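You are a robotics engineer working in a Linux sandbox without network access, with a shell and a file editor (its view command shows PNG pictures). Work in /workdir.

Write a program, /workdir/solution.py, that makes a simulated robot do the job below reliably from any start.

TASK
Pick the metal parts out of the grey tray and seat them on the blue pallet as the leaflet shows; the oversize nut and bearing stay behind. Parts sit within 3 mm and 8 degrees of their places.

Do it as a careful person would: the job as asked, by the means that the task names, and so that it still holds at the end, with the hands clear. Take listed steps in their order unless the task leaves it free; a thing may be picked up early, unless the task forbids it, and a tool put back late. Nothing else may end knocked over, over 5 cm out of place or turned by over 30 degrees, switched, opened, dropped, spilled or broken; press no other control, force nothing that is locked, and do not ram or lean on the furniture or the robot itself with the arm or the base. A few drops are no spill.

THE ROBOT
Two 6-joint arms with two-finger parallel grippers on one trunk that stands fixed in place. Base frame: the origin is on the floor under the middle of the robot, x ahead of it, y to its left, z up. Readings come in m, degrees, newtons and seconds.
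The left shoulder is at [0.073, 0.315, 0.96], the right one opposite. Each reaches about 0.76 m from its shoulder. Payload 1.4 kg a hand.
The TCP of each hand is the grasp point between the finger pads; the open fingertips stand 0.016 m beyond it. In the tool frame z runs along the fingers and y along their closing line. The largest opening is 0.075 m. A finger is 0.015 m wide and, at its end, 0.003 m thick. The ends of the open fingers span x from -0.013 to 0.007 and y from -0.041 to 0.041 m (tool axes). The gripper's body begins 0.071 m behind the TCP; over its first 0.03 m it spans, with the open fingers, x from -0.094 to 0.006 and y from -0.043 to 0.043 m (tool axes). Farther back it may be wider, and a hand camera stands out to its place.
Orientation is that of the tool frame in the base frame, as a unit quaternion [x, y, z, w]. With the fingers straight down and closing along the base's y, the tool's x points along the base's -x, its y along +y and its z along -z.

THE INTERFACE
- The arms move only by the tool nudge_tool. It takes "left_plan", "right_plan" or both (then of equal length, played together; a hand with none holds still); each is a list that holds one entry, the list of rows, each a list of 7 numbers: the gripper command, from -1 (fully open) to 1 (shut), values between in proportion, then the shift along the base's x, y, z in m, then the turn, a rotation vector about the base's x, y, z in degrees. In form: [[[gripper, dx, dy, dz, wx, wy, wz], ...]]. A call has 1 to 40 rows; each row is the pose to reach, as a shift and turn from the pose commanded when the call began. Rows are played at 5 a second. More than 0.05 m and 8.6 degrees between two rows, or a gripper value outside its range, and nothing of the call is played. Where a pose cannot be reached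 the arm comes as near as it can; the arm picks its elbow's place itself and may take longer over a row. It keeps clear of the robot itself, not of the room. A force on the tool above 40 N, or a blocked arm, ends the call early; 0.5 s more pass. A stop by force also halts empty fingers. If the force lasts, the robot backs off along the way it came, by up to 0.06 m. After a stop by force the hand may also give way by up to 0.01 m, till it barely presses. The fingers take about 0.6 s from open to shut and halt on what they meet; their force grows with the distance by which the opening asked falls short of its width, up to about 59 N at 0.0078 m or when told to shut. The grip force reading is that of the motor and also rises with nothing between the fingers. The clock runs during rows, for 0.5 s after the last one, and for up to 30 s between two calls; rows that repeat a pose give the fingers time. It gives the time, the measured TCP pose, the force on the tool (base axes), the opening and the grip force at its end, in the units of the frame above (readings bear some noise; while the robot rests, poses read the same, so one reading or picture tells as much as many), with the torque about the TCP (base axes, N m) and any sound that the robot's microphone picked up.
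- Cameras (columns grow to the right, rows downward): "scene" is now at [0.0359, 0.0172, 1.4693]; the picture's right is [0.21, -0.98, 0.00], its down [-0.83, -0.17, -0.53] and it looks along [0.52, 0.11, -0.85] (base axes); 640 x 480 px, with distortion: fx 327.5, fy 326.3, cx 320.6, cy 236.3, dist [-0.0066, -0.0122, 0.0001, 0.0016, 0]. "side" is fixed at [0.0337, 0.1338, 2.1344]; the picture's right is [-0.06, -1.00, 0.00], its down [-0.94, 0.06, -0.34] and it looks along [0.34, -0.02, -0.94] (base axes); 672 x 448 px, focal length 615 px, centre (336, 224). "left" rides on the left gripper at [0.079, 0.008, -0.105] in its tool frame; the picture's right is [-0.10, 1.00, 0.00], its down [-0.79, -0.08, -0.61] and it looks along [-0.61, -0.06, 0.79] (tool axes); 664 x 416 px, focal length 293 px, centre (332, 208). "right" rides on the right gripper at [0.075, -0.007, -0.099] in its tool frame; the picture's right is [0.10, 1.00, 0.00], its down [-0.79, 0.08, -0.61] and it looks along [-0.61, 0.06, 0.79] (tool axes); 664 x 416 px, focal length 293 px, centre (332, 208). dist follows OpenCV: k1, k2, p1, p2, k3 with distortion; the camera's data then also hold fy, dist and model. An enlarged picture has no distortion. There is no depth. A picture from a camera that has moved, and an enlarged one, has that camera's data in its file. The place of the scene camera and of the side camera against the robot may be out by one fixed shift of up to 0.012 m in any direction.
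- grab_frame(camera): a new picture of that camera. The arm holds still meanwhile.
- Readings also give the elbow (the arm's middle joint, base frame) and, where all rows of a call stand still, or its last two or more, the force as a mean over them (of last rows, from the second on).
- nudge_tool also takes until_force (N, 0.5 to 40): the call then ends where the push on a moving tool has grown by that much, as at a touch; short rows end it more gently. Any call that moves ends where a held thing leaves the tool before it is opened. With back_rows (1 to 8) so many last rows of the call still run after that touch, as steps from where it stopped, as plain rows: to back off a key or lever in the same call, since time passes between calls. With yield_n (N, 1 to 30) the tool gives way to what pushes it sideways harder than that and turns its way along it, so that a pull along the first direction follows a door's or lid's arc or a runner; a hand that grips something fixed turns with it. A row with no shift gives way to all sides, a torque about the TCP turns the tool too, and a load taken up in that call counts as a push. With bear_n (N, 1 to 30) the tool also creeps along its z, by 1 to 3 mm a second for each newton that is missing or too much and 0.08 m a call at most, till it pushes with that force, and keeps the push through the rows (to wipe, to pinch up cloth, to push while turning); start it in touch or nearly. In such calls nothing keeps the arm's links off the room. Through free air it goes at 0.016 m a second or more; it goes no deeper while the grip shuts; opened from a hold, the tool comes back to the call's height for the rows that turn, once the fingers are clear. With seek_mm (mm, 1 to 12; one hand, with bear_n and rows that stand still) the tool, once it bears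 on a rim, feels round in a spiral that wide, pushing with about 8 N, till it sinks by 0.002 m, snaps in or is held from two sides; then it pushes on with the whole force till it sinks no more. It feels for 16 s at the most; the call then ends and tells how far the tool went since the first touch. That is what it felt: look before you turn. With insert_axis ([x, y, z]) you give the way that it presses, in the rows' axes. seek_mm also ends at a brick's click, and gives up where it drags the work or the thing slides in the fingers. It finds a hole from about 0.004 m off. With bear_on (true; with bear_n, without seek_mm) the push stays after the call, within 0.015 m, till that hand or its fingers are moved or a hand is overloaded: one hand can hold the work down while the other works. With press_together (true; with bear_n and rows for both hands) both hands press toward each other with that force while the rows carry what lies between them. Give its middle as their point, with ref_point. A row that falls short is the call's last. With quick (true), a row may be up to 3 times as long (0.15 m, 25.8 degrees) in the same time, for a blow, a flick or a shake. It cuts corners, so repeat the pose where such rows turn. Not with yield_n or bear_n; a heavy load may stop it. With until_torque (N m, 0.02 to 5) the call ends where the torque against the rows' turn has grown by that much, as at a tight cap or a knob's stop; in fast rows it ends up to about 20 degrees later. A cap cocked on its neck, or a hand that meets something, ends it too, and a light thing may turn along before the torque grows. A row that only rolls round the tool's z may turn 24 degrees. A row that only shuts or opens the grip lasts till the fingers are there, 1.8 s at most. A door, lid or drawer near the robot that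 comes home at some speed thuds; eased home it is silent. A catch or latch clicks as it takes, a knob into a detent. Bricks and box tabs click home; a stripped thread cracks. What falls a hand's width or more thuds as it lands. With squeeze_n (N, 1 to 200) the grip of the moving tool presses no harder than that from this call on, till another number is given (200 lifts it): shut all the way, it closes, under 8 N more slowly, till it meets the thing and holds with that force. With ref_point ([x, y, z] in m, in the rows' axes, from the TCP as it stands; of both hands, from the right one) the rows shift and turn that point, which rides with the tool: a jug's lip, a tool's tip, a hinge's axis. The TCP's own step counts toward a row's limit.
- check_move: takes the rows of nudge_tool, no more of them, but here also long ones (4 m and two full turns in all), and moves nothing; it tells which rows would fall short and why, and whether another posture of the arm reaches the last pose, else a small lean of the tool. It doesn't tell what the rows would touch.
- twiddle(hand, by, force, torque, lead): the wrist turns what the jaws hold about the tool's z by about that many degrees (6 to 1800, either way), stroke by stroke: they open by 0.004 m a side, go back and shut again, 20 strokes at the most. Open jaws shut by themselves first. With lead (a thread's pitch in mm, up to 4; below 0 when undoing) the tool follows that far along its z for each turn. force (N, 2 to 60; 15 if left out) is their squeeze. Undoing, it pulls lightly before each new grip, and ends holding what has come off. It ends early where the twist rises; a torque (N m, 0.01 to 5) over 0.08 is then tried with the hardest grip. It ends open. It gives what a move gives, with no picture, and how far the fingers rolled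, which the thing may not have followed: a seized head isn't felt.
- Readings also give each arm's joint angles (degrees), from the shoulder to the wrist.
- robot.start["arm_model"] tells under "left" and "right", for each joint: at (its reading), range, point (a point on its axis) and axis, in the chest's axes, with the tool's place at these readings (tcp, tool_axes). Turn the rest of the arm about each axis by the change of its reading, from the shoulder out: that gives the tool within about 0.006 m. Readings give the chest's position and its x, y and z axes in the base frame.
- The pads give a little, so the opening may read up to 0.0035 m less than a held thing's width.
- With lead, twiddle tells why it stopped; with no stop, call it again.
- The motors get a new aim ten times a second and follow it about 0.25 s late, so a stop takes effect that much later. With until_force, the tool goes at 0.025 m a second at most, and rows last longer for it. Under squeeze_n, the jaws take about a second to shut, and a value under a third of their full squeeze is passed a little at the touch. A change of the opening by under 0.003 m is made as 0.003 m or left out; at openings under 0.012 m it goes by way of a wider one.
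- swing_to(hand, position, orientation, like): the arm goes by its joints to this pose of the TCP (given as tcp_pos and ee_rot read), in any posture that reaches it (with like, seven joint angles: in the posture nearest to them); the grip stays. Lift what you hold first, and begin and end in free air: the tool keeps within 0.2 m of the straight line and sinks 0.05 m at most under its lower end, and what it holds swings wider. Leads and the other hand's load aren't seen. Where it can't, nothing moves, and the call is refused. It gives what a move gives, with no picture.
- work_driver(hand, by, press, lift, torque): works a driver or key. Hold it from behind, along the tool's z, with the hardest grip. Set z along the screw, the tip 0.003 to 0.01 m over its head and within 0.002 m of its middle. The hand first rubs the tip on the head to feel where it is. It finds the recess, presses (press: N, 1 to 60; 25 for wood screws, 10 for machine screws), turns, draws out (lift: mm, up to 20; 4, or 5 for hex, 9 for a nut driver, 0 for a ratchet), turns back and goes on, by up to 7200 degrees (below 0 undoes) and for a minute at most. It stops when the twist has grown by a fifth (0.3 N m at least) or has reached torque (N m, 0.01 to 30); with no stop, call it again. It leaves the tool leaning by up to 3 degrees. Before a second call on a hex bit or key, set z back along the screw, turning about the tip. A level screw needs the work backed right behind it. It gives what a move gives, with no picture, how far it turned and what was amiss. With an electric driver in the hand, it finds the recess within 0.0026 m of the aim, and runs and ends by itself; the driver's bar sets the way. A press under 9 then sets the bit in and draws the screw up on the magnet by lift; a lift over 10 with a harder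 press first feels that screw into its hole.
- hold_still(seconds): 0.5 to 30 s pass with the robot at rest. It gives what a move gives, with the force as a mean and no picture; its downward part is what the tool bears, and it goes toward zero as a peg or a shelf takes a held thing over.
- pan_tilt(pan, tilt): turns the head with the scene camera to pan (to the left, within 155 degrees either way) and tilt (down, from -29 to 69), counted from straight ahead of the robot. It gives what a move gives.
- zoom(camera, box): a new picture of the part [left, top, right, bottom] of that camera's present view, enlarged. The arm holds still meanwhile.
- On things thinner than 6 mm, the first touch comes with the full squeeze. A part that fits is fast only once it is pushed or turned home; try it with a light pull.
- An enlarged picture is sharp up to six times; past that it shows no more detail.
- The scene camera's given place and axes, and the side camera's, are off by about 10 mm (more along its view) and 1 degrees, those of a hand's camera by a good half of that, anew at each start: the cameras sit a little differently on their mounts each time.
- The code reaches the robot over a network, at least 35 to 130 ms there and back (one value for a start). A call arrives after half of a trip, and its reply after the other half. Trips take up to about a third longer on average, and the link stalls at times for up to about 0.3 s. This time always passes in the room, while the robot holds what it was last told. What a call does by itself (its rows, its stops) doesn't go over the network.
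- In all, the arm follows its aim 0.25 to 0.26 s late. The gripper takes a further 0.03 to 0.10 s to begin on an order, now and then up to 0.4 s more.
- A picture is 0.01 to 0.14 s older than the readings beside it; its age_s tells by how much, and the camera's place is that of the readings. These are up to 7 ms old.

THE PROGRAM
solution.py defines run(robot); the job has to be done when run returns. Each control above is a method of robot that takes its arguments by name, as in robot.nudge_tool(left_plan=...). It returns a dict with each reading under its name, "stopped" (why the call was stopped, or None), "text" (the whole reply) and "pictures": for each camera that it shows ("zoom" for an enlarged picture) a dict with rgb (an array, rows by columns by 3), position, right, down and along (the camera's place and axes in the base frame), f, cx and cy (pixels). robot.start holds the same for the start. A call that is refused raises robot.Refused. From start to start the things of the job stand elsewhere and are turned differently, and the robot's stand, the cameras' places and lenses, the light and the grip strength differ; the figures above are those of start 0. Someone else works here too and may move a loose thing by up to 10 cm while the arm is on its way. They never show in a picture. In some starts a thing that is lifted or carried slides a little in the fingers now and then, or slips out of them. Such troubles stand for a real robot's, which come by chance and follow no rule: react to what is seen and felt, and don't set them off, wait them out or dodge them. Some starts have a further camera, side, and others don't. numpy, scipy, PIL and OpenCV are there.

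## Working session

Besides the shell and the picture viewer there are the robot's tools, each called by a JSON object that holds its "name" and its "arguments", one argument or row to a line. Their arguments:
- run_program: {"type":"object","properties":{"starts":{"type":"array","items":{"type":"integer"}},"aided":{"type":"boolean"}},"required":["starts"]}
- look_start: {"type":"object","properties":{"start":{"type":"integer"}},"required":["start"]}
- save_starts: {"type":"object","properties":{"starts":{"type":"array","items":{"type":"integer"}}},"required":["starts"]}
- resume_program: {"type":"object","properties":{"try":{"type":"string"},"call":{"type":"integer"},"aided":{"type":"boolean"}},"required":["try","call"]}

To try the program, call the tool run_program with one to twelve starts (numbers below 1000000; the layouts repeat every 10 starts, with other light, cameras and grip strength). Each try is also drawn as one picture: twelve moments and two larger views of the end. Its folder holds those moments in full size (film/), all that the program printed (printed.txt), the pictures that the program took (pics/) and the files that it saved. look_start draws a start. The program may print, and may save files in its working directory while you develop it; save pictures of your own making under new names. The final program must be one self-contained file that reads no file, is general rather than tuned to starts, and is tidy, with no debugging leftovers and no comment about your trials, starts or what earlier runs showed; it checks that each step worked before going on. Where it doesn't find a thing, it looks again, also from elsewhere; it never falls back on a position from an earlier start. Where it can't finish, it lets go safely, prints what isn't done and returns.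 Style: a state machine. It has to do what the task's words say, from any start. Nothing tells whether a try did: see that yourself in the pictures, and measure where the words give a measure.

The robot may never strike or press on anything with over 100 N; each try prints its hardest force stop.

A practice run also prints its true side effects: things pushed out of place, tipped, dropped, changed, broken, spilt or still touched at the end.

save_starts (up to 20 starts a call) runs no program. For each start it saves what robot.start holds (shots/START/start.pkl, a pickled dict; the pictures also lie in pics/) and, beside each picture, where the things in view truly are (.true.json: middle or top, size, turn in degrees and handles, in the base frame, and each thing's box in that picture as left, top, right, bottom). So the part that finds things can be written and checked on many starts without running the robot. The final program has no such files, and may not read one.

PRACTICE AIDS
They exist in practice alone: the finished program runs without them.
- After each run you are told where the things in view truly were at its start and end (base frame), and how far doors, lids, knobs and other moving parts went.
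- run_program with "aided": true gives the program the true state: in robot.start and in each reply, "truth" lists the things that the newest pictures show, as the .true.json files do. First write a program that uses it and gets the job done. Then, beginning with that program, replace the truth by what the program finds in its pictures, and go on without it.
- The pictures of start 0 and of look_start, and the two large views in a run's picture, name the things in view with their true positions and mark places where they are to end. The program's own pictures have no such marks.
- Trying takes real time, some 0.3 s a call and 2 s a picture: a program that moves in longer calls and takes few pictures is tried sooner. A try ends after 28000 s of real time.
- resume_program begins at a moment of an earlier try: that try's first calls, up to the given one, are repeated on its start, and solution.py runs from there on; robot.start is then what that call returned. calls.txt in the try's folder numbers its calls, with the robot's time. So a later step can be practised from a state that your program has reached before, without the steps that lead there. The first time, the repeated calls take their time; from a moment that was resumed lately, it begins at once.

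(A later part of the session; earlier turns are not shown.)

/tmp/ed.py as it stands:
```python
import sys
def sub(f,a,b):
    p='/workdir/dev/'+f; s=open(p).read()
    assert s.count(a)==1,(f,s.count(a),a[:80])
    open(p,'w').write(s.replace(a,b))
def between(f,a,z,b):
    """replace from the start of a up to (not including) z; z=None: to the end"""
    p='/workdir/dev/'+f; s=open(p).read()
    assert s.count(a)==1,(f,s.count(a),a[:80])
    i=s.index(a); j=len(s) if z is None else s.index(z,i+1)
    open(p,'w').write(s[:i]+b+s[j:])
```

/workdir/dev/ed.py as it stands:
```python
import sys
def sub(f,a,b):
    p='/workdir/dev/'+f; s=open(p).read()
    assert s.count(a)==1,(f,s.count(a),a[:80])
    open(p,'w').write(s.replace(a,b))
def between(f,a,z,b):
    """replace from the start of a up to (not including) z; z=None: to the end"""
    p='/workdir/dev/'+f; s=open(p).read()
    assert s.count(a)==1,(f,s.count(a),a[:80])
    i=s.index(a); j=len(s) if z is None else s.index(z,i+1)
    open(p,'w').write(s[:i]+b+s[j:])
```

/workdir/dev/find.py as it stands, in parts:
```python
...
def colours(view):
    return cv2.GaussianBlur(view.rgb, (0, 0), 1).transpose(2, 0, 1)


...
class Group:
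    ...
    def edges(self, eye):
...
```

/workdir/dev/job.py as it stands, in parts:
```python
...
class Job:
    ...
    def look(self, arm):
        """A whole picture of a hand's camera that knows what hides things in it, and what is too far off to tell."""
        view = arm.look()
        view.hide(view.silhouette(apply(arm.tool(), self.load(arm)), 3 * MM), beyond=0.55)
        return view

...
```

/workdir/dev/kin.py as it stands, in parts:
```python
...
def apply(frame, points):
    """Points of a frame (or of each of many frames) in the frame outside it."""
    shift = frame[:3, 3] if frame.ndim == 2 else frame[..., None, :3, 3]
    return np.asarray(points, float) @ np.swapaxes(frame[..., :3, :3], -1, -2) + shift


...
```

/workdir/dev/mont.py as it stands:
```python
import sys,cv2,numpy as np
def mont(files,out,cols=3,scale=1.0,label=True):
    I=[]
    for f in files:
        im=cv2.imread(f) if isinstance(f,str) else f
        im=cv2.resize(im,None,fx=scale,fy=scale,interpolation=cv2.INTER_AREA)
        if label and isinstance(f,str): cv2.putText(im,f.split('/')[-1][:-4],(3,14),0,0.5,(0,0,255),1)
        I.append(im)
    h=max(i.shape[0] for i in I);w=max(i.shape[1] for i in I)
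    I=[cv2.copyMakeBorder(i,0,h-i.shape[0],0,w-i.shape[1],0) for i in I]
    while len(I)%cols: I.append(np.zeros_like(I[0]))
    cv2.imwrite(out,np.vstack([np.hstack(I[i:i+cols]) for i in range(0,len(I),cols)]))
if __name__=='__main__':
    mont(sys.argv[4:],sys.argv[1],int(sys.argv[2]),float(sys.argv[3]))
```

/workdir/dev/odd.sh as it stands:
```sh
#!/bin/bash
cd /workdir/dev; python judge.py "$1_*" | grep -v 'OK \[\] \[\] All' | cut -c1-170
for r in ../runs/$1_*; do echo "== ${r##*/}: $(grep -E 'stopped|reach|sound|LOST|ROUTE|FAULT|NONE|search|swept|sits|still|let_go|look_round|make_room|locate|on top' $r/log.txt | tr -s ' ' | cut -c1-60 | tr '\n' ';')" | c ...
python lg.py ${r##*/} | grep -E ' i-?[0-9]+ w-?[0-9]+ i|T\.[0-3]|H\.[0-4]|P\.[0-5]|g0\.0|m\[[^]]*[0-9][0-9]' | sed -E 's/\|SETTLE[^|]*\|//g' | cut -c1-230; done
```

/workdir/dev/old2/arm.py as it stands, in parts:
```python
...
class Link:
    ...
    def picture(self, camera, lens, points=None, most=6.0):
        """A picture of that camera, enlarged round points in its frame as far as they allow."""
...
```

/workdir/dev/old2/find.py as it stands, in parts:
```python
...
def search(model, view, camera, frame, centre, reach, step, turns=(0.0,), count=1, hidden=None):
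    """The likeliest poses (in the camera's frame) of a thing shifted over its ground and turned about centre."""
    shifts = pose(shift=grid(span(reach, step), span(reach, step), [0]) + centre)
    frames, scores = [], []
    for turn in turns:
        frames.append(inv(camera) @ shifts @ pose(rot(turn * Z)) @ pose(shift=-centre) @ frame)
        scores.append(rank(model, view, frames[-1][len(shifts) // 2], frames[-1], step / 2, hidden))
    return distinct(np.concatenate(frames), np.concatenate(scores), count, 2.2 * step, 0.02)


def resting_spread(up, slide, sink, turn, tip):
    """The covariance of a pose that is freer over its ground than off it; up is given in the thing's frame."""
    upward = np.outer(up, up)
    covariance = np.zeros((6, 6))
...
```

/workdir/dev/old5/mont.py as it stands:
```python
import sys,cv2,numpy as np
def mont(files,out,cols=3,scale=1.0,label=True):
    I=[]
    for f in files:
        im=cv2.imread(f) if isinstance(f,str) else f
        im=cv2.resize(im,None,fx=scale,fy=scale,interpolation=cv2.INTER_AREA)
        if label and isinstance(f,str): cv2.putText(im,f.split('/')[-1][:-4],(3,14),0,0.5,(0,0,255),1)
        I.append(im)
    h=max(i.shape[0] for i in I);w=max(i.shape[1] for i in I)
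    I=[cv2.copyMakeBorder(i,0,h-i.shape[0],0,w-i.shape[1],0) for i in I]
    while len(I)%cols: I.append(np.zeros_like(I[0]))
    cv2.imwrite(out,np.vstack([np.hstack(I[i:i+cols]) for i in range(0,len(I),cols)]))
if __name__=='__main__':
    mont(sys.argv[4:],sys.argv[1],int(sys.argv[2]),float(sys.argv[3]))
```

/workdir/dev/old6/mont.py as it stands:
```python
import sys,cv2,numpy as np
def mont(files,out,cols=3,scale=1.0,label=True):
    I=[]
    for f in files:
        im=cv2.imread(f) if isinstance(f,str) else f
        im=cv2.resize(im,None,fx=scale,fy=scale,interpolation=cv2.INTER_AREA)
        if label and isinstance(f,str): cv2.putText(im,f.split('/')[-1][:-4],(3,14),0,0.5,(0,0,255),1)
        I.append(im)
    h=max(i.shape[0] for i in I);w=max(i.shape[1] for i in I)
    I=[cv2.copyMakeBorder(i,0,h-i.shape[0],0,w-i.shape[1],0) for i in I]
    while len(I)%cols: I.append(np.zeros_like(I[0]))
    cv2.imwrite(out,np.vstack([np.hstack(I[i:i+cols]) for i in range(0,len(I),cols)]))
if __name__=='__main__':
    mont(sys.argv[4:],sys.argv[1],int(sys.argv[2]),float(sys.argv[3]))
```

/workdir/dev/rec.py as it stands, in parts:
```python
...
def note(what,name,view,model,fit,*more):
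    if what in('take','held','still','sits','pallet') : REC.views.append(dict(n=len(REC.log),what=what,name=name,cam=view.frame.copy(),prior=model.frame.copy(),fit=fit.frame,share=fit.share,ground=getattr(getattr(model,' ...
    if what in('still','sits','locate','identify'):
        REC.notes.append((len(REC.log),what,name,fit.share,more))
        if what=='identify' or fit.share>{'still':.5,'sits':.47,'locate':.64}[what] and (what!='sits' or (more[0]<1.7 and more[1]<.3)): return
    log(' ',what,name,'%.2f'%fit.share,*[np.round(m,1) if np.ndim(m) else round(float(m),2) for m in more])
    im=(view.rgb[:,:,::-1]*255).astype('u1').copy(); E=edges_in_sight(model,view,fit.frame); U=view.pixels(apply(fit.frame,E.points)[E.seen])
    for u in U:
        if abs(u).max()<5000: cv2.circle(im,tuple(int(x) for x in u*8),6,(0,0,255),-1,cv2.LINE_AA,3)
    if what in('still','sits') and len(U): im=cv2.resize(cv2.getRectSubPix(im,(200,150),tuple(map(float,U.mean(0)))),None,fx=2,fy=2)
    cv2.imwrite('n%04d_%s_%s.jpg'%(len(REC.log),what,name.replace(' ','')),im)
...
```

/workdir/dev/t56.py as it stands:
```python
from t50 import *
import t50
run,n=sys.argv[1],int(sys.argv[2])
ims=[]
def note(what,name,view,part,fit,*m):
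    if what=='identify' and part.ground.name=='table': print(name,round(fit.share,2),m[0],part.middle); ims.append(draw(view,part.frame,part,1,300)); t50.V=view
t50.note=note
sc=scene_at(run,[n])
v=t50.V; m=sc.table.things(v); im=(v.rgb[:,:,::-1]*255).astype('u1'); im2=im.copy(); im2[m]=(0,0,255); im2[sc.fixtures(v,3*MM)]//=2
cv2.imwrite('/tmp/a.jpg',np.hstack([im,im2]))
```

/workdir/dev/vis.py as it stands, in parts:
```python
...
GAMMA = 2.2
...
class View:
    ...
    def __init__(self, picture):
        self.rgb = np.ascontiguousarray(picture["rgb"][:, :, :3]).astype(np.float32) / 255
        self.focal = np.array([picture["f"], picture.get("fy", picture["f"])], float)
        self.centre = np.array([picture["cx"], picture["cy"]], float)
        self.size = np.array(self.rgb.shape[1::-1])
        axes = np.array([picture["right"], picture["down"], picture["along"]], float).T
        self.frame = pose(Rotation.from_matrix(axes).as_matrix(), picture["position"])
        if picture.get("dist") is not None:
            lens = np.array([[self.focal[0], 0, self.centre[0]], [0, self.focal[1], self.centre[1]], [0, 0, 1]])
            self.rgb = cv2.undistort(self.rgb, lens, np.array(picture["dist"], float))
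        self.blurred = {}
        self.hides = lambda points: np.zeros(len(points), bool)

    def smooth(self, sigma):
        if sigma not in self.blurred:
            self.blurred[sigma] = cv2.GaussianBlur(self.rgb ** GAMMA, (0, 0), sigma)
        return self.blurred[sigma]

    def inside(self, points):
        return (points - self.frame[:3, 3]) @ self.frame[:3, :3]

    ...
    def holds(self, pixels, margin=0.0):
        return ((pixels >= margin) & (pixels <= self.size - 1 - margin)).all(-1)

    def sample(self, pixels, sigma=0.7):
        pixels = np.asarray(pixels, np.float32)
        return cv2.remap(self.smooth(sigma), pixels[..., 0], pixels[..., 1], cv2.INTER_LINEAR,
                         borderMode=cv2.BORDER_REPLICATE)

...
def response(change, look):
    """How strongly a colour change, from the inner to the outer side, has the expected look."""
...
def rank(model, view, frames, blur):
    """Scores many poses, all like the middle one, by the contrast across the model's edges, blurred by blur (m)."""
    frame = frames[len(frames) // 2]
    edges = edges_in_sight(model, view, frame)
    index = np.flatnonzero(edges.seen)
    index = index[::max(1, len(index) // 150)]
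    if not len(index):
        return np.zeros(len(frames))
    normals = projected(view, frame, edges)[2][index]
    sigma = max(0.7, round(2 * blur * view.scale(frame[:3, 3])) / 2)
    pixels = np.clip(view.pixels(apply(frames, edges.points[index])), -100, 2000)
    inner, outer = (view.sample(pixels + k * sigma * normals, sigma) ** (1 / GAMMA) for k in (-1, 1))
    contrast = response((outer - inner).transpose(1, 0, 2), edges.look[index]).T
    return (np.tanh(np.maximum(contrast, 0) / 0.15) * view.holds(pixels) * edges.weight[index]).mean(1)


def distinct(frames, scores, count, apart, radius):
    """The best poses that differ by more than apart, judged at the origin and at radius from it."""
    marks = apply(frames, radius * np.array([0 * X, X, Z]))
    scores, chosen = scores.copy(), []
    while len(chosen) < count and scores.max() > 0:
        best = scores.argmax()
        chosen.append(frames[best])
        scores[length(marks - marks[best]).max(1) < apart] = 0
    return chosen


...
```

{"name": "run_program", "arguments": {
  "starts": [69,74,80,81,82,83,84,85,86,87,88,89],
  "aided": true
}}

```text
start 69: the program ran to its end; ended at 976 s after 510 calls; force stops 0; side effects: none; picture: runs/028_start69/film.png
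truly, at the start (base frame, m): kit pallet middle [0.432, -0.32, 0.761], turned 145.0 degrees; cap screw middle [0.43, 0.218, 0.812], turned 6.0 degrees; cap screw middle [0.417, -0.008, 0.812], turned -17.0 degrees; bronze bush middle [0.505, 0.228, 0.817], turned -92.0 degrees; bronze bush middle [0.425, 0.067, 0.817], turned -92.0 degrees; shaft collar middle [0.493, -0.032, 0.811], turned 108.0 degrees; shaft collar middle [0.357, 0.106, 0.811], turned -17.0 degrees; toothed pulley middle [0.422, 0.139, 0.817], turned -92.0 degrees; ball bearing middle [0.353, 0.172, 0.811], turned -92.0 degrees; steel nut middle [0.504, 0.098, 0.811], turned -78.0 degrees; steel nut middle [0.35, 0.236, 0.811], turned -51.0 degrees; parallel key middle [0.497, 0.158, 0.81], turned -30.0 degrees; parallel key middle [0.348, -0.018, 0.81], turned 12.0 degrees; oversize nut middle [0.34, 0.048, 0.813], turned -72.0 degrees; oversize bearing middle [0.488, 0.034, 0.811], turned -92.0 degrees; grey picking tray middle [0.418, 0.103, 0.799], turned -2.0 degrees
truly, at the end (base frame, m): kit pallet middle [0.432, -0.32, 0.761], turned 145.0 degrees; cap screw middle [0.434, -0.386, 0.775], turned 80.0 degrees; cap screw middle [0.48, -0.419, 0.775], turned -32.0 degrees; bronze bush middle [0.325, -0.312, 0.777], turned -27.0 degrees; bronze bush middle [0.376, -0.347, 0.777], turned -21.0 degrees; shaft collar middle [0.464, -0.343, 0.772], turned -14.0 degrees; shaft collar middle [0.51, -0.375, 0.772], turned -68.0 degrees; toothed pulley middle [0.411, -0.305, 0.778], turned -152.0 degrees; ball bearing middle [0.355, -0.268, 0.767], turned -100.0 degrees; steel nut middle [0.543, -0.331, 0.766], turned -154.0 degrees; steel nut middle [0.5, -0.302, 0.766], turned 25.0 degrees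; parallel key middle [0.39, -0.225, 0.767], turned -35.0 degrees; parallel key middle [0.447, -0.265, 0.767], turned -35.0 degrees
All twelve parts are seated.
real 1726 cpu 228

start 74: the program ran to its end; ended at 1946 s after 673 calls; force stops 0; side effects: none; picture: runs/028_start74/film.png
truly, at the start (base frame, m): kit pallet middle [0.517, -0.282, 0.761], turned 170.0 degrees; cap screw middle [0.533, 0.283, 0.812], turned 4.0 degrees; cap screw middle [0.513, 0.058, 0.812], turned -18.0 degrees; bronze bush middle [0.609, 0.29, 0.817], turned -94.0 degrees; bronze bush middle [0.523, 0.132, 0.817], turned -94.0 degrees; shaft collar middle [0.588, 0.031, 0.811], turned 106.0 degrees; shaft collar middle [0.456, 0.173, 0.811], turned -19.0 degrees; toothed pulley middle [0.522, 0.204, 0.817], turned -94.0 degrees; ball bearing middle [0.455, 0.239, 0.811], turned -94.0 degrees; steel nut middle [0.603, 0.16, 0.811], turned -80.0 degrees; steel nut middle [0.453, 0.303, 0.811], turned -53.0 degrees; parallel key middle [0.598, 0.221, 0.81], turned -32.0 degrees; parallel key middle [0.443, 0.049, 0.81], turned 10.0 degrees; oversize nut middle [0.438, 0.116, 0.813], turned -74.0 degrees; oversize bearing middle [0.585, 0.097, 0.811], turned -94.0 degrees; grey picking tray middle [0.518, 0.168, 0.799], turned -4.0 degrees
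truly, at the end (base frame, m): kit pallet middle [0.517, -0.282, 0.761], turned 170.0 degrees; cap screw middle [0.603, -0.351, 0.775], turned 76.0 degrees; cap screw middle [0.548, -0.341, 0.775], turned 55.0 degrees; bronze bush middle [0.417, -0.319, 0.777], turned -175.0 degrees; bronze bush middle [0.478, -0.33, 0.777], turned -160.0 degrees; shaft collar middle [0.557, -0.289, 0.772], turned 158.0 degrees; shaft collar middle [0.612, -0.298, 0.772], turned -108.0 degrees; toothed pulley middle [0.491, -0.277, 0.778], turned -177.0 degrees; ball bearing middle [0.426, -0.267, 0.767], turned 164.0 degrees; steel nut middle [0.572, -0.236, 0.766], turned -70.0 degrees; steel nut middle [0.624, -0.245, 0.766], turned 170.0 degrees; parallel key middle [0.439, -0.214, 0.767], turned -11.0 degrees; parallel key middle [0.509, -0.226, 0.767], turned -10.0 degrees
All twelve parts are seated.
real 2474 cpu 276

start 80: the program ran to its end; ended at 1768 s after 589 calls; force stops 0; side effects: none; picture: runs/028_start80/film.png
truly, at the start (base frame, m): kit pallet middle [0.513, -0.117, 0.761], turned -43.0 degrees; cap screw middle [0.521, 0.417, 0.812], turned 16.0 degrees; cap screw middle [0.548, 0.193, 0.812], turned -7.0 degrees; bronze bush middle [0.594, 0.44, 0.817], turned -82.0 degrees; bronze bush middle [0.543, 0.267, 0.817], turned -82.0 degrees; shaft collar middle [0.627, 0.182, 0.811], turned 118.0 degrees; shaft collar middle [0.468, 0.294, 0.811], turned -7.0 degrees; toothed pulley middle [0.527, 0.338, 0.817], turned -82.0 degrees; ball bearing middle [0.454, 0.358, 0.811], turned -82.0 degrees; steel nut middle [0.615, 0.312, 0.811], turned -68.0 degrees; steel nut middle [0.439, 0.421, 0.811], turned -41.0 degrees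; parallel key middle [0.597, 0.37, 0.81], turned -20.0 degrees; parallel key middle [0.481, 0.17, 0.81], turned 22.0 degrees; oversize nut middle [0.462, 0.234, 0.813], turned -62.0 degrees; grey picking tray middle [0.53, 0.302, 0.799], turned 8.0 degrees
truly, at the end (base frame, m): kit pallet middle [0.513, -0.117, 0.761], turned -43.0 degrees; cap screw middle [0.48, -0.012, 0.775], turned -1.0 degrees; cap screw middle [0.521, -0.05, 0.775], turned 21.0 degrees; bronze bush middle [0.617, -0.14, 0.777], turned -165.0 degrees; bronze bush middle [0.571, -0.098, 0.777], turned 143.0 degrees; shaft collar middle [0.484, -0.089, 0.772], turned 148.0 degrees; shaft collar middle [0.443, -0.051, 0.772], turned -163.0 degrees; toothed pulley middle [0.532, -0.134, 0.778], turned 159.0 degrees; ball bearing middle [0.581, -0.179, 0.767], turned -81.0 degrees; steel nut middle [0.443, -0.125, 0.766], turned -103.0 degrees; steel nut middle [0.405, -0.089, 0.766], turned -163.0 degrees; parallel key middle [0.54, -0.217, 0.767], turned -43.0 degrees; parallel key middle [0.488, -0.169, 0.767], turned -43.0 degrees; oversize nut middle [0.462, 0.234, 0.813], turned -62.0 degrees; grey picking tray middle [0.53, 0.302, 0.799], turned 8.0 degrees
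All twelve parts are seated.
real 2270 cpu 241

start 81: the program ran to its end; ended at 1615 s after 501 calls; force stops 0; side effects: none; picture: runs/028_start81/film.png
truly, at the start (base frame, m): kit pallet middle [0.451, -0.28, 0.761], turned -18.0 degrees; cap screw middle [0.405, 0.218, 0.812], turned 16.0 degrees; cap screw middle [0.431, -0.006, 0.812], turned -7.0 degrees; bronze bush middle [0.478, 0.241, 0.817], turned -82.0 degrees; bronze bush middle [0.426, 0.069, 0.817], turned -82.0 degrees; shaft collar middle [0.51, -0.017, 0.811], turned 118.0 degrees; shaft collar middle [0.352, 0.095, 0.811], turned -8.0 degrees; toothed pulley middle [0.411, 0.139, 0.817], turned -82.0 degrees; ball bearing middle [0.338, 0.16, 0.811], turned -82.0 degrees; steel nut middle [0.499, 0.113, 0.811], turned -68.0 degrees; steel nut middle [0.323, 0.223, 0.811], turned -42.0 degrees; parallel key middle [0.481, 0.171, 0.81], turned -20.0 degrees; parallel key middle [0.364, -0.028, 0.81], turned 21.0 degrees; oversize nut middle [0.346, 0.036, 0.813], turned -63.0 degrees; leaflet middle [0.743, -0.211, 0.873], turned -83.0 degrees; oversize bearing middle [0.494, 0.047, 0.811], turned -82.0 degrees
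truly, at the end (base frame, m): kit pallet middle [0.451, -0.28, 0.761], turned -18.0 degrees; cap screw middle [0.429, -0.217, 0.775], turned -7.0 degrees; cap screw middle [0.377, -0.199, 0.775], turned 1.0 degrees; bronze bush middle [0.555, -0.257, 0.777], turned -52.0 degrees; bronze bush middle [0.496, -0.238, 0.777], turned -66.0 degrees; shaft collar middle [0.413, -0.268, 0.772], turned 152.0 degrees; shaft collar middle [0.359, -0.25, 0.772], turned 0.0 degrees; toothed pulley middle [0.476, -0.288, 0.778], turned -142.0 degrees; ball bearing middle [0.54, -0.306, 0.767], turned -84.0 degrees; steel nut middle [0.39, -0.318, 0.766], turned 42.0 degrees; steel nut middle [0.342, -0.301, 0.766], turned -138.0 degrees; parallel key middle [0.518, -0.359, 0.767], turned -18.0 degrees; parallel key middle [0.452, -0.337, 0.767], turned -18.0 degrees
All twelve parts are seated.
real 2160 cpu 231

start 82: the program ran to its end; ended at 1968 s after 622 calls; force stops 0; side effects: none; picture: runs/028_start82/film.png
truly, at the start (base frame, m): kit pallet middle [0.468, -0.264, 0.761], turned 64.0 degrees; cap screw middle [0.491, 0.262, 0.812], turned 9.0 degrees; cap screw middle [0.489, 0.036, 0.812], turned -14.0 degrees; bronze bush middle [0.566, 0.275, 0.817], turned -89.0 degrees; bronze bush middle [0.494, 0.111, 0.817], turned -89.0 degrees; shaft collar middle [0.567, 0.015, 0.811], turned 111.0 degrees; shaft collar middle [0.423, 0.146, 0.811], turned -14.0 degrees; toothed pulley middle [0.487, 0.183, 0.817], turned -89.0 degrees; ball bearing middle [0.417, 0.212, 0.811], turned -89.0 degrees; steel nut middle [0.571, 0.145, 0.811], turned -75.0 degrees; steel nut middle [0.41, 0.276, 0.811], turned -48.0 degrees; parallel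 key middle [0.561, 0.205, 0.81], turned -27.0 degrees; parallel key middle [0.421, 0.022, 0.81], turned 15.0 degrees; oversize nut middle [0.41, 0.088, 0.813], turned -69.0 degrees; oversize bearing middle [0.558, 0.081, 0.811], turned -89.0 degrees; grey picking tray middle [0.485, 0.147, 0.799], turned 1.0 degrees
truly, at the end (base frame, m): kit pallet middle [0.468, -0.264, 0.761], turned 64.0 degrees; cap screw middle [0.378, -0.326, 0.775], turned -44.0 degrees; cap screw middle [0.402, -0.276, 0.775], turned -9.0 degrees; bronze bush middle [0.46, -0.158, 0.777], turned -94.0 degrees; bronze bush middle [0.433, -0.213, 0.777], turned -109.0 degrees; shaft collar middle [0.451, -0.3, 0.772], turned 70.0 degrees; shaft collar middle [0.427, -0.35, 0.772], turned -109.0 degrees; toothed pulley middle [0.479, -0.24, 0.778], turned -156.0 degrees; ball bearing middle [0.507, -0.18, 0.767], turned 114.0 degrees; steel nut middle [0.498, -0.329, 0.766], turned -116.0 degrees; steel nut middle [0.474, -0.376, 0.766], turned -116.0 degrees; parallel key middle [0.555, -0.208, 0.767], turned 64.0 degrees; parallel key middle [0.525, -0.271, 0.767], turned 64.0 degrees
All twelve parts are seated.
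real 2452 cpu 293

start 83: the program ran to its end; ended at 1588 s after 504 calls; force stops 0; side effects: none; picture: runs/028_start83/film.png
truly, at the start (base frame, m): kit pallet middle [0.433, -0.393, 0.761], turned 93.0 degrees; cap screw middle [0.474, 0.161, 0.812], turned 9.0 degrees; cap screw middle [0.472, -0.065, 0.812], turned -14.0 degrees; bronze bush middle [0.549, 0.174, 0.817], turned -90.0 degrees; bronze bush middle [0.477, 0.01, 0.817], turned -90.0 degrees; shaft collar middle [0.549, -0.086, 0.811], turned 110.0 degrees; shaft collar middle [0.406, 0.045, 0.811], turned -15.0 degrees; toothed pulley middle [0.47, 0.082, 0.817], turned -90.0 degrees; ball bearing middle [0.4, 0.111, 0.811], turned -90.0 degrees; steel nut middle [0.554, 0.044, 0.811], turned -76.0 degrees; steel nut middle [0.393, 0.175, 0.811], turned -49.0 degrees; parallel key middle [0.544, 0.104, 0.81], turned -28.0 degrees; parallel key middle [0.403, -0.079, 0.81], turned 14.0 degrees; oversize nut middle [0.393, -0.013, 0.813], turned -70.0 degrees; oversize bearing middle [0.541, -0.02, 0.811], turned -90.0 degrees; grey picking tray middle [0.468, 0.046, 0.799], turned 0.0 degrees
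truly, at the end (base frame, m): kit pallet middle [0.433, -0.393, 0.761], turned 93.0 degrees; cap screw middle [0.385, -0.492, 0.775], turned 75.0 degrees; cap screw middle [0.381, -0.435, 0.775], turned -39.0 degrees; bronze bush middle [0.374, -0.304, 0.777], turned 138.0 degrees; bronze bush middle [0.377, -0.366, 0.777], turned 111.0 degrees; shaft collar middle [0.435, -0.432, 0.772], turned -64.0 degrees; shaft collar middle [0.438, -0.489, 0.772], turned -73.0 degrees; toothed pulley middle [0.432, -0.367, 0.778], turned -160.0 degrees; ball bearing middle [0.426, -0.301, 0.767], turned 6.0 degrees; steel nut middle [0.493, -0.487, 0.766], turned -87.0 degrees; steel nut middle [0.489, -0.435, 0.766], turned -27.0 degrees; parallel key middle [0.482, -0.301, 0.767], turned 93.0 degrees; parallel key middle [0.485, -0.372, 0.767], turned -87.0 degrees
All twelve parts are seated.
real 2160 cpu 216

start 84: the program ran to its end; ended at 1958 s after 655 calls; force stops 0; side effects: none; picture: runs/028_start84/film.png
truly, at the start (base frame, m): kit pallet middle [0.517, -0.282, 0.761], turned 170.0 degrees; cap screw middle [0.533, 0.283, 0.812], turned 4.0 degrees; cap screw middle [0.513, 0.058, 0.812], turned -18.0 degrees; bronze bush middle [0.609, 0.29, 0.817], turned -94.0 degrees; bronze bush middle [0.523, 0.132, 0.817], turned -94.0 degrees; shaft collar middle [0.588, 0.031, 0.811], turned 106.0 degrees; shaft collar middle [0.456, 0.173, 0.811], turned -19.0 degrees; toothed pulley middle [0.522, 0.204, 0.817], turned -94.0 degrees; ball bearing middle [0.455, 0.239, 0.811], turned -94.0 degrees; steel nut middle [0.603, 0.16, 0.811], turned -80.0 degrees; steel nut middle [0.453, 0.303, 0.811], turned -53.0 degrees; parallel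 key middle [0.598, 0.221, 0.81], turned -32.0 degrees; parallel key middle [0.443, 0.049, 0.81], turned 10.0 degrees; oversize nut middle [0.438, 0.116, 0.813], turned -74.0 degrees; oversize bearing middle [0.585, 0.097, 0.811], turned -94.0 degrees; grey picking tray middle [0.518, 0.168, 0.799], turned -4.0 degrees
truly, at the end (base frame, m): kit pallet middle [0.517, -0.282, 0.761], turned 170.0 degrees; cap screw middle [0.603, -0.351, 0.775], turned 76.0 degrees; cap screw middle [0.548, -0.341, 0.775], turned 54.0 degrees; bronze bush middle [0.417, -0.319, 0.777], turned 83.0 degrees; bronze bush middle [0.478, -0.33, 0.777], turned -160.0 degrees; shaft collar middle [0.557, -0.289, 0.772], turned 173.0 degrees; shaft collar middle [0.612, -0.298, 0.772], turned -85.0 degrees; toothed pulley middle [0.491, -0.278, 0.778], turned -104.0 degrees; ball bearing middle [0.426, -0.267, 0.767], turned 168.0 degrees; steel nut middle [0.572, -0.237, 0.766], turned -10.0 degrees; steel nut middle [0.623, -0.245, 0.766], turned 170.0 degrees; parallel key middle [0.439, -0.213, 0.767], turned -10.0 degrees; parallel key middle [0.508, -0.226, 0.767], turned -10.0 degrees
All twelve parts are seated.
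real 2452 cpu 274

start 85: the program did not end by itself; ended at 56 s after 37 calls; force stops 0; side effects: none; picture: runs/028_start85/film.png
truly, at the start (base frame, m): kit pallet middle [0.419, -0.241, 0.761], turned -160.0 degrees; cap screw middle [0.374, 0.344, 0.812], turned 10.0 degrees; cap screw middle [0.375, 0.118, 0.812], turned -13.0 degrees; bronze bush middle [0.448, 0.359, 0.817], turned -89.0 degrees; bronze bush middle [0.378, 0.193, 0.817], turned -89.0 degrees; shaft collar middle [0.452, 0.099, 0.811], turned 111.0 degrees; shaft collar middle [0.307, 0.228, 0.811], turned -14.0 degrees; toothed pulley middle [0.37, 0.265, 0.817], turned -89.0 degrees; ball bearing middle [0.3, 0.294, 0.811], turned -89.0 degrees; steel nut middle [0.455, 0.229, 0.811], turned -75.0 degrees; steel nut middle [0.292, 0.357, 0.811], turned -48.0 degrees; parallel key middle [0.444, 0.289, 0.81], turned -27.0 degrees; parallel key middle [0.306, 0.104, 0.81], turned 15.0 degrees; oversize nut middle [0.295, 0.169, 0.813], turned -69.0 degrees; grey picking tray middle [0.369, 0.229, 0.799], turned 1.0 degrees; oversize bearing middle [0.443, 0.165, 0.811], turned -89.0 degrees
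truly, at the end (base frame, m): kit pallet middle [0.419, -0.241, 0.761], turned -160.0 degrees; cap screw middle [0.374, 0.344, 0.812], turned 10.0 degrees; cap screw middle [0.375, 0.118, 0.812], turned -13.0 degrees; bronze bush middle [0.448, 0.359, 0.817], turned -89.0 degrees; bronze bush middle [0.378, 0.193, 0.817], turned -89.0 degrees; shaft collar middle [0.452, 0.099, 0.811], turned 111.0 degrees; shaft collar middle [0.307, 0.228, 0.811], turned -14.0 degrees; toothed pulley middle [0.37, 0.265, 0.817], turned -89.0 degrees; ball bearing middle [0.3, 0.294, 0.811], turned -89.0 degrees; steel nut middle [0.455, 0.229, 0.811], turned -75.0 degrees; steel nut middle [0.292, 0.357, 0.811], turned -48.0 degrees; parallel key middle [0.444, 0.289, 0.81], turned -27.0 degrees; parallel key middle [0.306, 0.104, 0.81], turned 15.0 degrees; oversize nut middle [0.295, 0.169, 0.813], turned -69.0 degrees; oversize bearing middle [0.443, 0.165, 0.811], turned -89.0 degrees; grey picking tray middle [0.369, 0.229, 0.799], turned 1.0 degrees

start 86: the program ran to its end; ended at 1994 s after 670 calls; force stops 0; side effects: none; picture: runs/028_start86/film.png
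truly, at the start (base frame, m): kit pallet middle [0.506, -0.187, 0.761], turned -23.0 degrees; cap screw middle [0.479, 0.346, 0.812], turned 15.0 degrees; cap screw middle [0.502, 0.122, 0.812], turned -8.0 degrees; bronze bush middle [0.553, 0.368, 0.817], turned -83.0 degrees; bronze bush middle [0.499, 0.196, 0.817], turned -83.0 degrees; shaft collar middle [0.581, 0.11, 0.811], turned 117.0 degrees; shaft collar middle [0.425, 0.224, 0.811], turned -8.0 degrees; toothed pulley middle [0.484, 0.267, 0.817], turned -83.0 degrees; ball bearing middle [0.411, 0.289, 0.811], turned -83.0 degrees; steel nut middle [0.572, 0.239, 0.811], turned -69.0 degrees; steel nut middle [0.397, 0.352, 0.811], turned -42.0 degrees; parallel key middle [0.555, 0.298, 0.81], turned -21.0 degrees; parallel key middle [0.435, 0.1, 0.81], turned 21.0 degrees; oversize nut middle [0.418, 0.165, 0.813], turned -63.0 degrees; oversize bearing middle [0.566, 0.174, 0.811], turned -83.0 degrees; grey picking tray middle [0.486, 0.231, 0.799], turned 7.0 degrees
truly, at the end (base frame, m): kit pallet middle [0.506, -0.187, 0.761], turned -23.0 degrees; cap screw middle [0.491, -0.122, 0.775], turned -11.0 degrees; cap screw middle [0.439, -0.1, 0.775], turned 11.0 degrees; bronze bush middle [0.612, -0.173, 0.777], turned -156.0 degrees; bronze bush middle [0.555, -0.149, 0.777], turned -157.0 degrees; shaft collar middle [0.418, -0.15, 0.772], turned 142.0 degrees; shaft collar middle [0.469, -0.172, 0.772], turned 101.0 degrees; toothed pulley middle [0.531, -0.198, 0.778], turned -11.0 degrees; ball bearing middle [0.592, -0.221, 0.767], turned 144.0 degrees; steel nut middle [0.395, -0.199, 0.766], turned 157.0 degrees; steel nut middle [0.443, -0.22, 0.766], turned -23.0 degrees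; parallel key middle [0.567, -0.271, 0.767], turned -23.0 degrees; parallel key middle [0.502, -0.244, 0.767], turned -23.0 degrees
All twelve parts are seated.
real 2561 cpu 293

start 87: the program ran to its end; ended at 1537 s after 492 calls; force stops 0; side effects: none; picture: runs/028_start87/film.png
truly, at the start (base frame, m): kit pallet middle [0.433, -0.335, 0.761], turned -11.0 degrees; cap screw middle [0.47, 0.166, 0.812], turned 6.0 degrees; cap screw middle [0.458, -0.06, 0.812], turned -16.0 degrees; bronze bush middle [0.546, 0.176, 0.817], turned -92.0 degrees; bronze bush middle [0.466, 0.015, 0.817], turned -92.0 degrees; shaft collar middle [0.535, -0.084, 0.811], turned 108.0 degrees; shaft collar middle [0.397, 0.053, 0.811], turned -17.0 degrees; toothed pulley middle [0.462, 0.087, 0.817], turned -92.0 degrees; ball bearing middle [0.393, 0.119, 0.811], turned -92.0 degrees; steel nut middle [0.545, 0.046, 0.811], turned -78.0 degrees; steel nut middle [0.39, 0.183, 0.811], turned -51.0 degrees; parallel key middle [0.537, 0.106, 0.81], turned -30.0 degrees; parallel key middle [0.389, -0.071, 0.81], turned 12.0 degrees; oversize nut middle [0.381, -0.004, 0.813], turned -72.0 degrees; oversize bearing middle [0.529, -0.017, 0.811], turned -92.0 degrees; grey picking tray middle [0.459, 0.051, 0.799], turned -2.0 degrees
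truly, at the end (base frame, m): kit pallet middle [0.433, -0.335, 0.761], turned -11.0 degrees; cap screw middle [0.349, -0.263, 0.775], turned -30.0 degrees; cap screw middle [0.404, -0.274, 0.775], turned -23.0 degrees; bronze bush middle [0.533, -0.299, 0.777], turned -147.0 degrees; bronze bush middle [0.473, -0.288, 0.777], turned -20.0 degrees; shaft collar middle [0.393, -0.327, 0.772], turned -90.0 degrees; shaft collar middle [0.338, -0.317, 0.772], turned -126.0 degrees; toothed pulley middle [0.458, -0.339, 0.778], turned -141.0 degrees; ball bearing middle [0.524, -0.35, 0.767], turned -101.0 degrees; steel nut middle [0.326, -0.369, 0.766], turned 169.0 degrees; steel nut middle [0.378, -0.378, 0.766], turned -131.0 degrees; parallel key middle [0.509, -0.404, 0.767], turned -11.0 degrees; parallel key middle [0.44, -0.392, 0.767], turned -11.0 degrees
All twelve parts are seated.
real 2149 cpu 223

start 88: the program ran to its end; ended at 1762 s after 565 calls; force stops 0; side effects: none; picture: runs/028_start88/film.png
truly, at the start (base frame, m): kit pallet middle [0.459, -0.278, 0.761], turned 152.0 degrees; cap screw middle [0.448, 0.31, 0.812], turned 9.0 degrees; cap screw middle [0.447, 0.084, 0.812], turned -14.0 degrees; bronze bush middle [0.523, 0.324, 0.817], turned -89.0 degrees; bronze bush middle [0.451, 0.159, 0.817], turned -89.0 degrees; shaft collar middle [0.524, 0.064, 0.811], turned 111.0 degrees; shaft collar middle [0.381, 0.195, 0.811], turned -14.0 degrees; toothed pulley middle [0.444, 0.231, 0.817], turned -89.0 degrees; ball bearing middle [0.374, 0.261, 0.811], turned -89.0 degrees; steel nut middle [0.529, 0.194, 0.811], turned -75.0 degrees; steel nut middle [0.367, 0.325, 0.811], turned -48.0 degrees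; parallel key middle [0.518, 0.254, 0.81], turned -27.0 degrees; parallel key middle [0.378, 0.071, 0.81], turned 15.0 degrees; oversize nut middle [0.367, 0.137, 0.813], turned -69.0 degrees; oversize bearing middle [0.515, 0.13, 0.811], turned -89.0 degrees; grey picking tray middle [0.443, 0.195, 0.799], turned 1.0 degrees
truly, at the end (base frame, m): kit pallet middle [0.459, -0.278, 0.761], turned 152.0 degrees; cap screw middle [0.519, -0.371, 0.775], turned 88.0 degrees; cap screw middle [0.469, -0.344, 0.775], turned 66.0 degrees; bronze bush middle [0.352, -0.283, 0.777], turned -9.0 degrees; bronze bush middle [0.407, -0.311, 0.777], turned -131.0 degrees; shaft collar middle [0.494, -0.297, 0.772], turned 25.0 degrees; shaft collar middle [0.544, -0.323, 0.772], turned -48.0 degrees; toothed pulley middle [0.436, -0.266, 0.778], turned -58.0 degrees; ball bearing middle [0.377, -0.237, 0.767], turned -12.0 degrees; steel nut middle [0.525, -0.252, 0.766], turned -88.0 degrees; steel nut middle [0.571, -0.276, 0.766], turned -28.0 degrees; parallel key middle [0.407, -0.19, 0.767], turned -28.0 degrees; parallel key middle [0.469, -0.223, 0.767], turned -28.0 degrees; oversize nut middle [0.367, 0.137, 0.813], turned -69.0 degrees; grey picking tray middle [0.443, 0.195, 0.799], turned 1.0 degrees
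All twelve parts are seated.
real 2320 cpu 248

start 89: the program ran to its end; ended at 1587 s after 504 calls; force stops 0; side effects: none; picture: runs/028_start89/film.png
truly, at the start (base frame, m): kit pallet middle [0.432, -0.32, 0.761], turned 145.0 degrees; cap screw middle [0.43, 0.218, 0.812], turned 6.0 degrees; cap screw middle [0.417, -0.008, 0.812], turned -17.0 degrees; bronze bush middle [0.505, 0.228, 0.817], turned -92.0 degrees; bronze bush middle [0.425, 0.067, 0.817], turned -92.0 degrees; shaft collar middle [0.493, -0.032, 0.811], turned 108.0 degrees; shaft collar middle [0.357, 0.106, 0.811], turned -17.0 degrees; toothed pulley middle [0.422, 0.139, 0.817], turned -92.0 degrees; ball bearing middle [0.353, 0.172, 0.811], turned -92.0 degrees; steel nut middle [0.504, 0.098, 0.811], turned -78.0 degrees; steel nut middle [0.35, 0.236, 0.811], turned -51.0 degrees; parallel key middle [0.497, 0.158, 0.81], turned -30.0 degrees; parallel key middle [0.348, -0.018, 0.81], turned 12.0 degrees; oversize nut middle [0.34, 0.048, 0.813], turned -72.0 degrees; oversize bearing middle [0.488, 0.034, 0.811], turned -92.0 degrees; grey picking tray middle [0.418, 0.103, 0.799], turned -2.0 degrees
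truly, at the end (base frame, m): kit pallet middle [0.432, -0.32, 0.761], turned 145.0 degrees; cap screw middle [0.434, -0.387, 0.775], turned 81.0 degrees; cap screw middle [0.48, -0.419, 0.775], turned -30.0 degrees; bronze bush middle [0.325, -0.312, 0.777], turned 10.0 degrees; bronze bush middle [0.376, -0.347, 0.777], turned -57.0 degrees; shaft collar middle [0.464, -0.343, 0.772], turned -14.0 degrees; shaft collar middle [0.51, -0.375, 0.772], turned -45.0 degrees; toothed pulley middle [0.411, -0.305, 0.778], turned -127.0 degrees; ball bearing middle [0.355, -0.269, 0.767], turned -99.0 degrees; steel nut middle [0.543, -0.331, 0.766], turned -155.0 degrees; steel nut middle [0.5, -0.302, 0.766], turned -35.0 degrees; parallel key middle [0.391, -0.226, 0.767], turned -36.0 degrees; parallel key middle [0.448, -0.266, 0.767], turned -35.0 degrees
All twelve parts are seated.
real 2140 cpu 223
```

```bash
cd /workdir/runs/028_start85; ls; cat printed.txt; tail -5 calls.txt | cut -c1-300; cat log.txt | tail -20; cd /workdir/dev; ./odd.sh 028 2>&1 | cut -c1-400
```

```text
calls.txt
film
film.png
n0031_pallet_.jpg
n0033_pallet_.jpg
pics
printed.txt
solution.py
33 43.1 s grab_frame
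34 47.9 s nudge_tool
35 54.1 s nudge_tool
36 55.8 s nudge_tool
37 55.9 s grab_frame
== 028_start69: 
== 028_start74: 
420 bearing L3.6 a0 t0 j2 @0.46,0.24,0.81 P.84 T.92 . g45.4 > L3.6 a0 t0 j-104 @0.41,-0.10,0.75 P.00 d-2 
== 028_start80: 27 swept tray ('screw', 86) 0.49 [519.8 405.5 811. ];
|swept tray ('screw', 86) 0.49 [519.8 405.5 811. ]| |calibrate| P.88[10 9 1 0 -2 2] P.90 P.87 P.90 P.91 P.82 P.80 P.81 P.19[-16 -17 15 5 -2 4] P.88[-11 -9 7 -0 -2 0] P.94[-2 -2 5 1 1 -0] P.88 P.87 
125 screw L7.5 a-90 t-3 j-102 @0.53,0.15,0.81 P.82 T.53 . g16.7 > L7.2 a-90 t-3 j-9 @0.38,-0.01,0.74 P.00 P.00 d-2 
148 screw R3.6 a54 t-31 j-60 @0.38,-0.00,0.74 P.20[3 8 11 -0 0 0] P.10[-36 19 25 -1 -1 -2] T.80 . m[2 2 4] ... g16.7 > R2.6 a54 t54 j-3 seat H.61 P.80 H.64 P.76 ..... i-0 
== 028_start81: 
123 screw L6.7 a90 t3 j-34 @0.38,0.25,0.82 P.84 T.82 . g16.4 > L6.7 a90 t3 j6 @0.31,0.41,0.76 P.00 P.00 d-1 
145 screw L3.7 a54 t-31 j4 @0.31,0.41,0.76 P.11[-9 5 5 -0 -0 -0] P.20[-19 13 32 -3 -1 -2] T.70 . g16.4 > L2.8 a54 t54 j30 seat H.75 P.89 H.69 P.82 .. i0 
== 028_start82: 
72 screw L7.3 a90 t3 j-49 @0.48,0.29,0.81 P.82 T.83 . g16.6 > L7.3 a90 t3 j23 @0.32,0.40,0.74 P.00 P.00 d-2 
93 screw L4.3 a54 t-31 j14 @0.31,0.40,0.74 P.19[-16 16 10 -0 -0 0] P.14[-28 8 33 -3 -2 -1] T.79 . g16.6 > L3.4 a54 t55 j5 seat H.76 P.86[-6 1 0 -0 -0 -0] H.76 P.81 ..... i-0 
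123 screw L7.9 a-90 t-3 j-90 @0.48,0.01,0.81 P.81 T.21 
134 screw L7.9 a-90 t-3 j-88 @0.48,0.01,0.81 P.80 T.22[-5 -2 0] 
222 bush L3.8 a0 t0 j-112 @0.57,0.27,0.80 P.79 T.74 . g21.0 > L3.2 a0 t0 j-87 @0.31,-0.13,0.74 P.90 P.08[-16 -14 25 1 1 2] d-1 
346 pulley L3.2 a0 t1 j-31 @0.49,0.18,0.80 P.84 T.71 . g20.8 > L3.2 a0 t0 j-87 @0.31,-0.13,0.74 P.14[-4 -15 9 0 -0 -0] P.09[-26 -11 21 2 -0 1] d-1 
393 bearing L3.5 a0 t0 j-7 @0.42,0.21,0.80 P.81 T.89 . g46.0 > L3.5 a0 t0 j-87 @0.31,-0.13,0.74 P.87 P.11[-29 -17 32 1 -0 0] d-3 
441 nut L3.2 a0 t0 j-41 @0.41,0.28,0.80 P.95 T.85 . g23.1 > L3.2 a0 t0 j-87 @0.31,-0.13,0.74 P.91 P.10[-29 -18 27 2 -0 -0] d-2 
585 key R0.7 a11 t12 j42 @0.43,0.02,0.80 P.82 T.84 . g18.9 > R0.6 a11 t12 j-50 seat H.77 P.79 H.73[-5 0 0 -0 10 0] P.73 ..... i5 w6 i5 w6 i3 w3 |finish|
== 028_start83: 
== 028_start84: 253 [stopped] stopped in row 3 (right hand): the held thing ;253 LOST bush 0.0 [ 402.3 -126.8 835.4];
124 screw L8.1 a102 t15 j85 @0.49,0.04,0.82 P.87 T.79 . g16.6 > L7.5 a102 t15 j-90 @0.38,-0.09,0.76 P.00 d-2 
grep: ../runs/028_start85/log.txt: No such file or directory
== 028_start85: 
Traceback (most recent call last):
  File "/workdir/dev/lg.py", line 10, in <module>
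    for l in open('/workdir/runs/%s/log.txt'%run):
             ~~~~^^^^^^^^^^^^^^^^^^^^^^^^^^^^^^^^
FileNotFoundError: [Errno 2] No such file or directory: '/workdir/runs/028_start85/log.txt'
== 028_start86: 27 swept tray ('screw', 86) 0.53 [492.9 357.8 816.4];
|swept tray ('screw', 86) 0.53 [492.9 357.8 816.4]| |calibrate| P.90[4 -9 -1 1 2 3] P.90 P.90 P.91 P.88 P.81 P.79 P.88 P.54[5 -5 1 -2 0 5] P.87[8 15 -5 2 -2 6] P.85 P.88 P.85 P.91 P.92 P.90 
207 bush R0.2 a0 t0 j33 @0.36,-0.06,0.74 P.57 T.00[16 14 0] 
503 nut R0.1 a0 t0 j-75 @0.36,-0.10,0.74 P.74 T.59 . g23.2 > R0.0 a0 t0 j-13 seat H.82 P.84 H.86 P.66 . i2 w3 i5 w6 i3 w3 i3 w3 
== 028_start87: 27 swept tray ('screw', 86) 0.54 [459.9 184. 824.9];94 still screw 0.48 0.78;
73 screw L6.5 a90 t3 j-36 @0.45,0.21,0.82 P.84 T.79 . g16.7 > L6.5 a90 t3 j-3 @0.28,0.37,0.76 P.00 P.07[-2 11 50 -5 3 -2] d-1 |still screw 0.48 0.78| 
94 screw L3.5 a54 t-31 j-1 @0.28,0.37,0.76 P.23[-13 11 11 -0 -0 -0] P.20[-12 1 48 -5 0 -2] T.77 .. g16.6 > L2.6 a54 t55 j17 seat H.86 P.83 H.79 P.80 . i0 
120 screw R7.2 a102 t15 j-19 @0.43,-0.06,0.82 P.85 T.68 . g16.7 > R6.9 a102 t15 j67 @0.30,-0.44,0.76 P.00 P.00 d-2 
143 screw R3.6 a54 t-31 j43 @0.30,-0.43,0.76 P.42[-15 2 -1 -0 -0 0] P.13[-40 5 -1 -0 -1 -0] T.80 . g16.6 > R2.6 a54 t54 j14 seat H.73 P.88 H.73 P.83 m[-3 -0 -4] .. i-1 
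358 nut R2.1 a32 t31 j-7 @0.54,0.07,0.81 P.83 T.86 . g22.9 > R1.1 a32 t31 j62 seat H.86 P.73 H.86 P.67 .... i5 w5 i5 w6 i1 
== 028_start88: 97 still pulley 0.10 0.01;
385 bearing R0.1 a0 t0 j33 @0.36,-0.08,0.74 P.81 T.79 . g45.6 > R0.1 a0 t0 j-75 seat H.54 P.70 H.43 P.68 . i-0 
431 nut R0.7 a11 t11 j35 @0.36,-0.08,0.74 P.77 T.74 . g23.0 > R0.5 a11 t12 j30 seat H.75 P.59[-6 1 -0 0 -0 0] H.89 P.67 ... i1 
== 028_start89: 
|calibrate| P.90[10 -12 -23 2 0 0] P.88[-2 -4 -6 -1 2 -0] P.91 P.90 P.89 P.81 P.95 P.81 P.21[-18 -5 -1 8 -5 1] P.86[-3 -1 -25 -1 -1 -3] P.92 P.82 P.88 P.90 P.92 P.88 cat: log.txt: No such file or directory
```

```bash
cd /workdir/dev; grep -n "blurred\b\|\.rgb" *.py | grep -E "^(kin|vis|shapes|pallet|arm|find|plan|job|rec)\.py"; cat > /tmp/e.py <<'EOF'
from ed import *
sub('vis.py','''        self.blurred = {}
''','')
between('vis.py','    def smooth(','    def inside(','''    @functools.lru_cache(maxsize=6)
    def smooth(self, sigma):
        """The light that each pixel got, blurred by sigma pixels."""
        return cv2.GaussianBlur((self.rgb / np.float32(255)) ** GAMMA, (0, 0), sigma)

''')
sub('vis.py','''np.ascontiguousarray(picture["rgb"][:, :, :3]).astype(np.float32) / 255''','''np.ascontiguousarray(picture["rgb"][:, :, :3], np.uint8)''')
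sub('find.py','cv2.GaussianBlur(view.rgb, (0, 0), 1)','cv2.GaussianBlur(view.rgb / np.float32(255), (0, 0), 1)')
between('vis.py','    pixels = np.clip(view.pixels(apply(frames, edges.points[index]))','def distinct','''    scores = []
    for batch in np.array_split(frames, len(frames) // 400 + 1):
        pixels = np.clip(view.pixels(apply(batch, edges.points[index])), -100, 2000)
        inner, outer = (view.sample(pixels + k * sigma * normals, sigma) ** (1 / GAMMA) for k in (-1, 1))
        contrast = response((outer - inner).transpose(1, 0, 2), edges.look[index]).T
        scores.append((np.tanh(np.maximum(contrast, 0) / 0.15) * view.holds(pixels) * edges.weight[index]).mean(1))
    return np.concatenate(scores)


''')
sub('rec.py',"im=(view.rgb[:,:,::-1]*255).astype('u1').copy()","im=view.rgb[:,:,::-1].copy()")
sub('base.py',"(view.rgb[:,:,::-1]*255).astype('u1')","view.rgb[:,:,::-1].copy()")
sub('t56.py',"(v.rgb[:,:,::-1]*255).astype('u1')","v.rgb[:,:,::-1].copy()")
EOF
PYTHONPATH=. python /tmp/e.py; export OMP_NUM_THREADS=1; python t65.py 028_start84 130
```

```text
find.py:13:    return cv2.GaussianBlur(view.rgb, (0, 0), 1).transpose(2, 0, 1)
find.py:142:        blurred = cv2.GaussianBlur(odd, (0, 0), max(0.5, (step / 2 + 0.3 * MM) * view.scale(part.middle)))
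find.py:151:                means.append(cv2.remap(blurred, pixels, None, cv2.INTER_LINEAR).sum(1) / len(points) if pixels.size else 0)
rec.py:17:    im=(view.rgb[:,:,::-1]*255).astype('u1').copy(); E=edges_in_sight(model,view,fit.frame); U=view.pixels(apply(fit.frame,E.points)[E.seen])
vis.py:12:        self.rgb = np.ascontiguousarray(picture["rgb"][:, :, :3]).astype(np.float32) / 255
vis.py:15:        self.size = np.array(self.rgb.shape[1::-1])
vis.py:20:            self.rgb = cv2.undistort(self.rgb, lens, np.array(picture["dist"], float))
vis.py:21:        self.blurred = {}
vis.py:25:        if sigma not in self.blurred:
vis.py:26:            self.blurred[sigma] = cv2.GaussianBlur(self.rgb ** GAMMA, (0, 0), sigma)
vis.py:27:        return self.blurred[sigma]
vis.py:59:        mask, depth = np.zeros(self.rgb.shape[:2], np.uint8), self.inside(points)[:, 2:] - 0.02
vis.py:251:    """Scores many poses, all like the middle one, by the contrast across the model's edges, blurred by blur (m)."""
imports 97
replay 118
13 prepare 141 141 0.4s | 26 survey 197 201 10.3s | 73 calibrate 203 228 32.6s | 76 survey 212 231 2.3s | 76 choose 216 246 2.6s | 82 take 219 246 2.6s | Traceback (most recent call last):
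  File "/workdir/dev/t65.py", line 9, in <module>
    n=state.__name__; t=time.time(); state=state(); print(r.i,n,rss(),peak(),'%.1fs'%(time.time()-t),end=' | ')
                                           ~~~~~^^
  File "<string>", line 181, in deliver
  File "<string>", line 301, in hover
  File "<string>", line 297, in travel
  File "<string>", line 181, in swing
  File "<string>", line 163, in settle
  File "<string>", line 298, in call
  File "<string>", line 30, in f
AssertionError: (86, 'grab_frame', 'swing_to')
```

```bash
cd /workdir/dev; python lg.py 028_start82 120 200 | cut -c1-200; python lg.py 028_start86 200 250 | cut -c1-200; cd ../runs; python ../dev/mont.py /tmp/a.jpg 3 0.7 028_start82/n01[2-5]*take*.jpg 028_start86/n02[0-3]*take*.jpg; ls 028_start82/n01[2-5]*take*.jpg 028_start86/n02[0-3]*take*.jpg
```

```text
== 028_start82

123 screw L7.9 a-90 t-3 j-90 @0.48,0.01,0.81 P.81 T.21 
134 screw L7.9 a-90 t-3 j-88 @0.48,0.01,0.81 P.80 T.22[-5 -2 0] 
145 screw R13.0 a115 t28 j-16 @0.48,0.01,0.81 P.85 T.64 . g16.6 > R8.7 a115 t28 j52 @0.33,-0.39,0.74 P.95 d-2 
167 screw R5.5 a54 t-31 j32 @0.32,-0.39,0.74 P.88 T.82 . g16.6 > R3.2 a54 t55 j3 seat H.79 P.87 H.84 P.81 m[-3 1 -4] .... i-0 
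196 bush R2.3 a32 t31 j9 @0.50,0.11,0.80 P.83 T.88 .
== 028_start86

207 bush R0.2 a0 t0 j33 @0.36,-0.06,0.74 P.57 T.00[16 14 0] 
216 bush R4.0 a0 t0 j88 @0.43,-0.01,0.74 P.78 T.57 . g20.5 > R1.3 a0 t0 j100 seat H.70 P.81 H.69 P.80 ... m[-1 -1 -6] . i-0 
246 bush L4.2 a11 t11 j-8 @0.56,0.38,0.81 P.82 T.87 m[2 -1 5]
028_start82/n0127_take_screw.jpg
028_start82/n0138_take_screw.jpg
028_start82/n0149_take_screw.jpg
028_start86/n0210_take_bush.jpg
028_start86/n0220_take_bush.jpg
```

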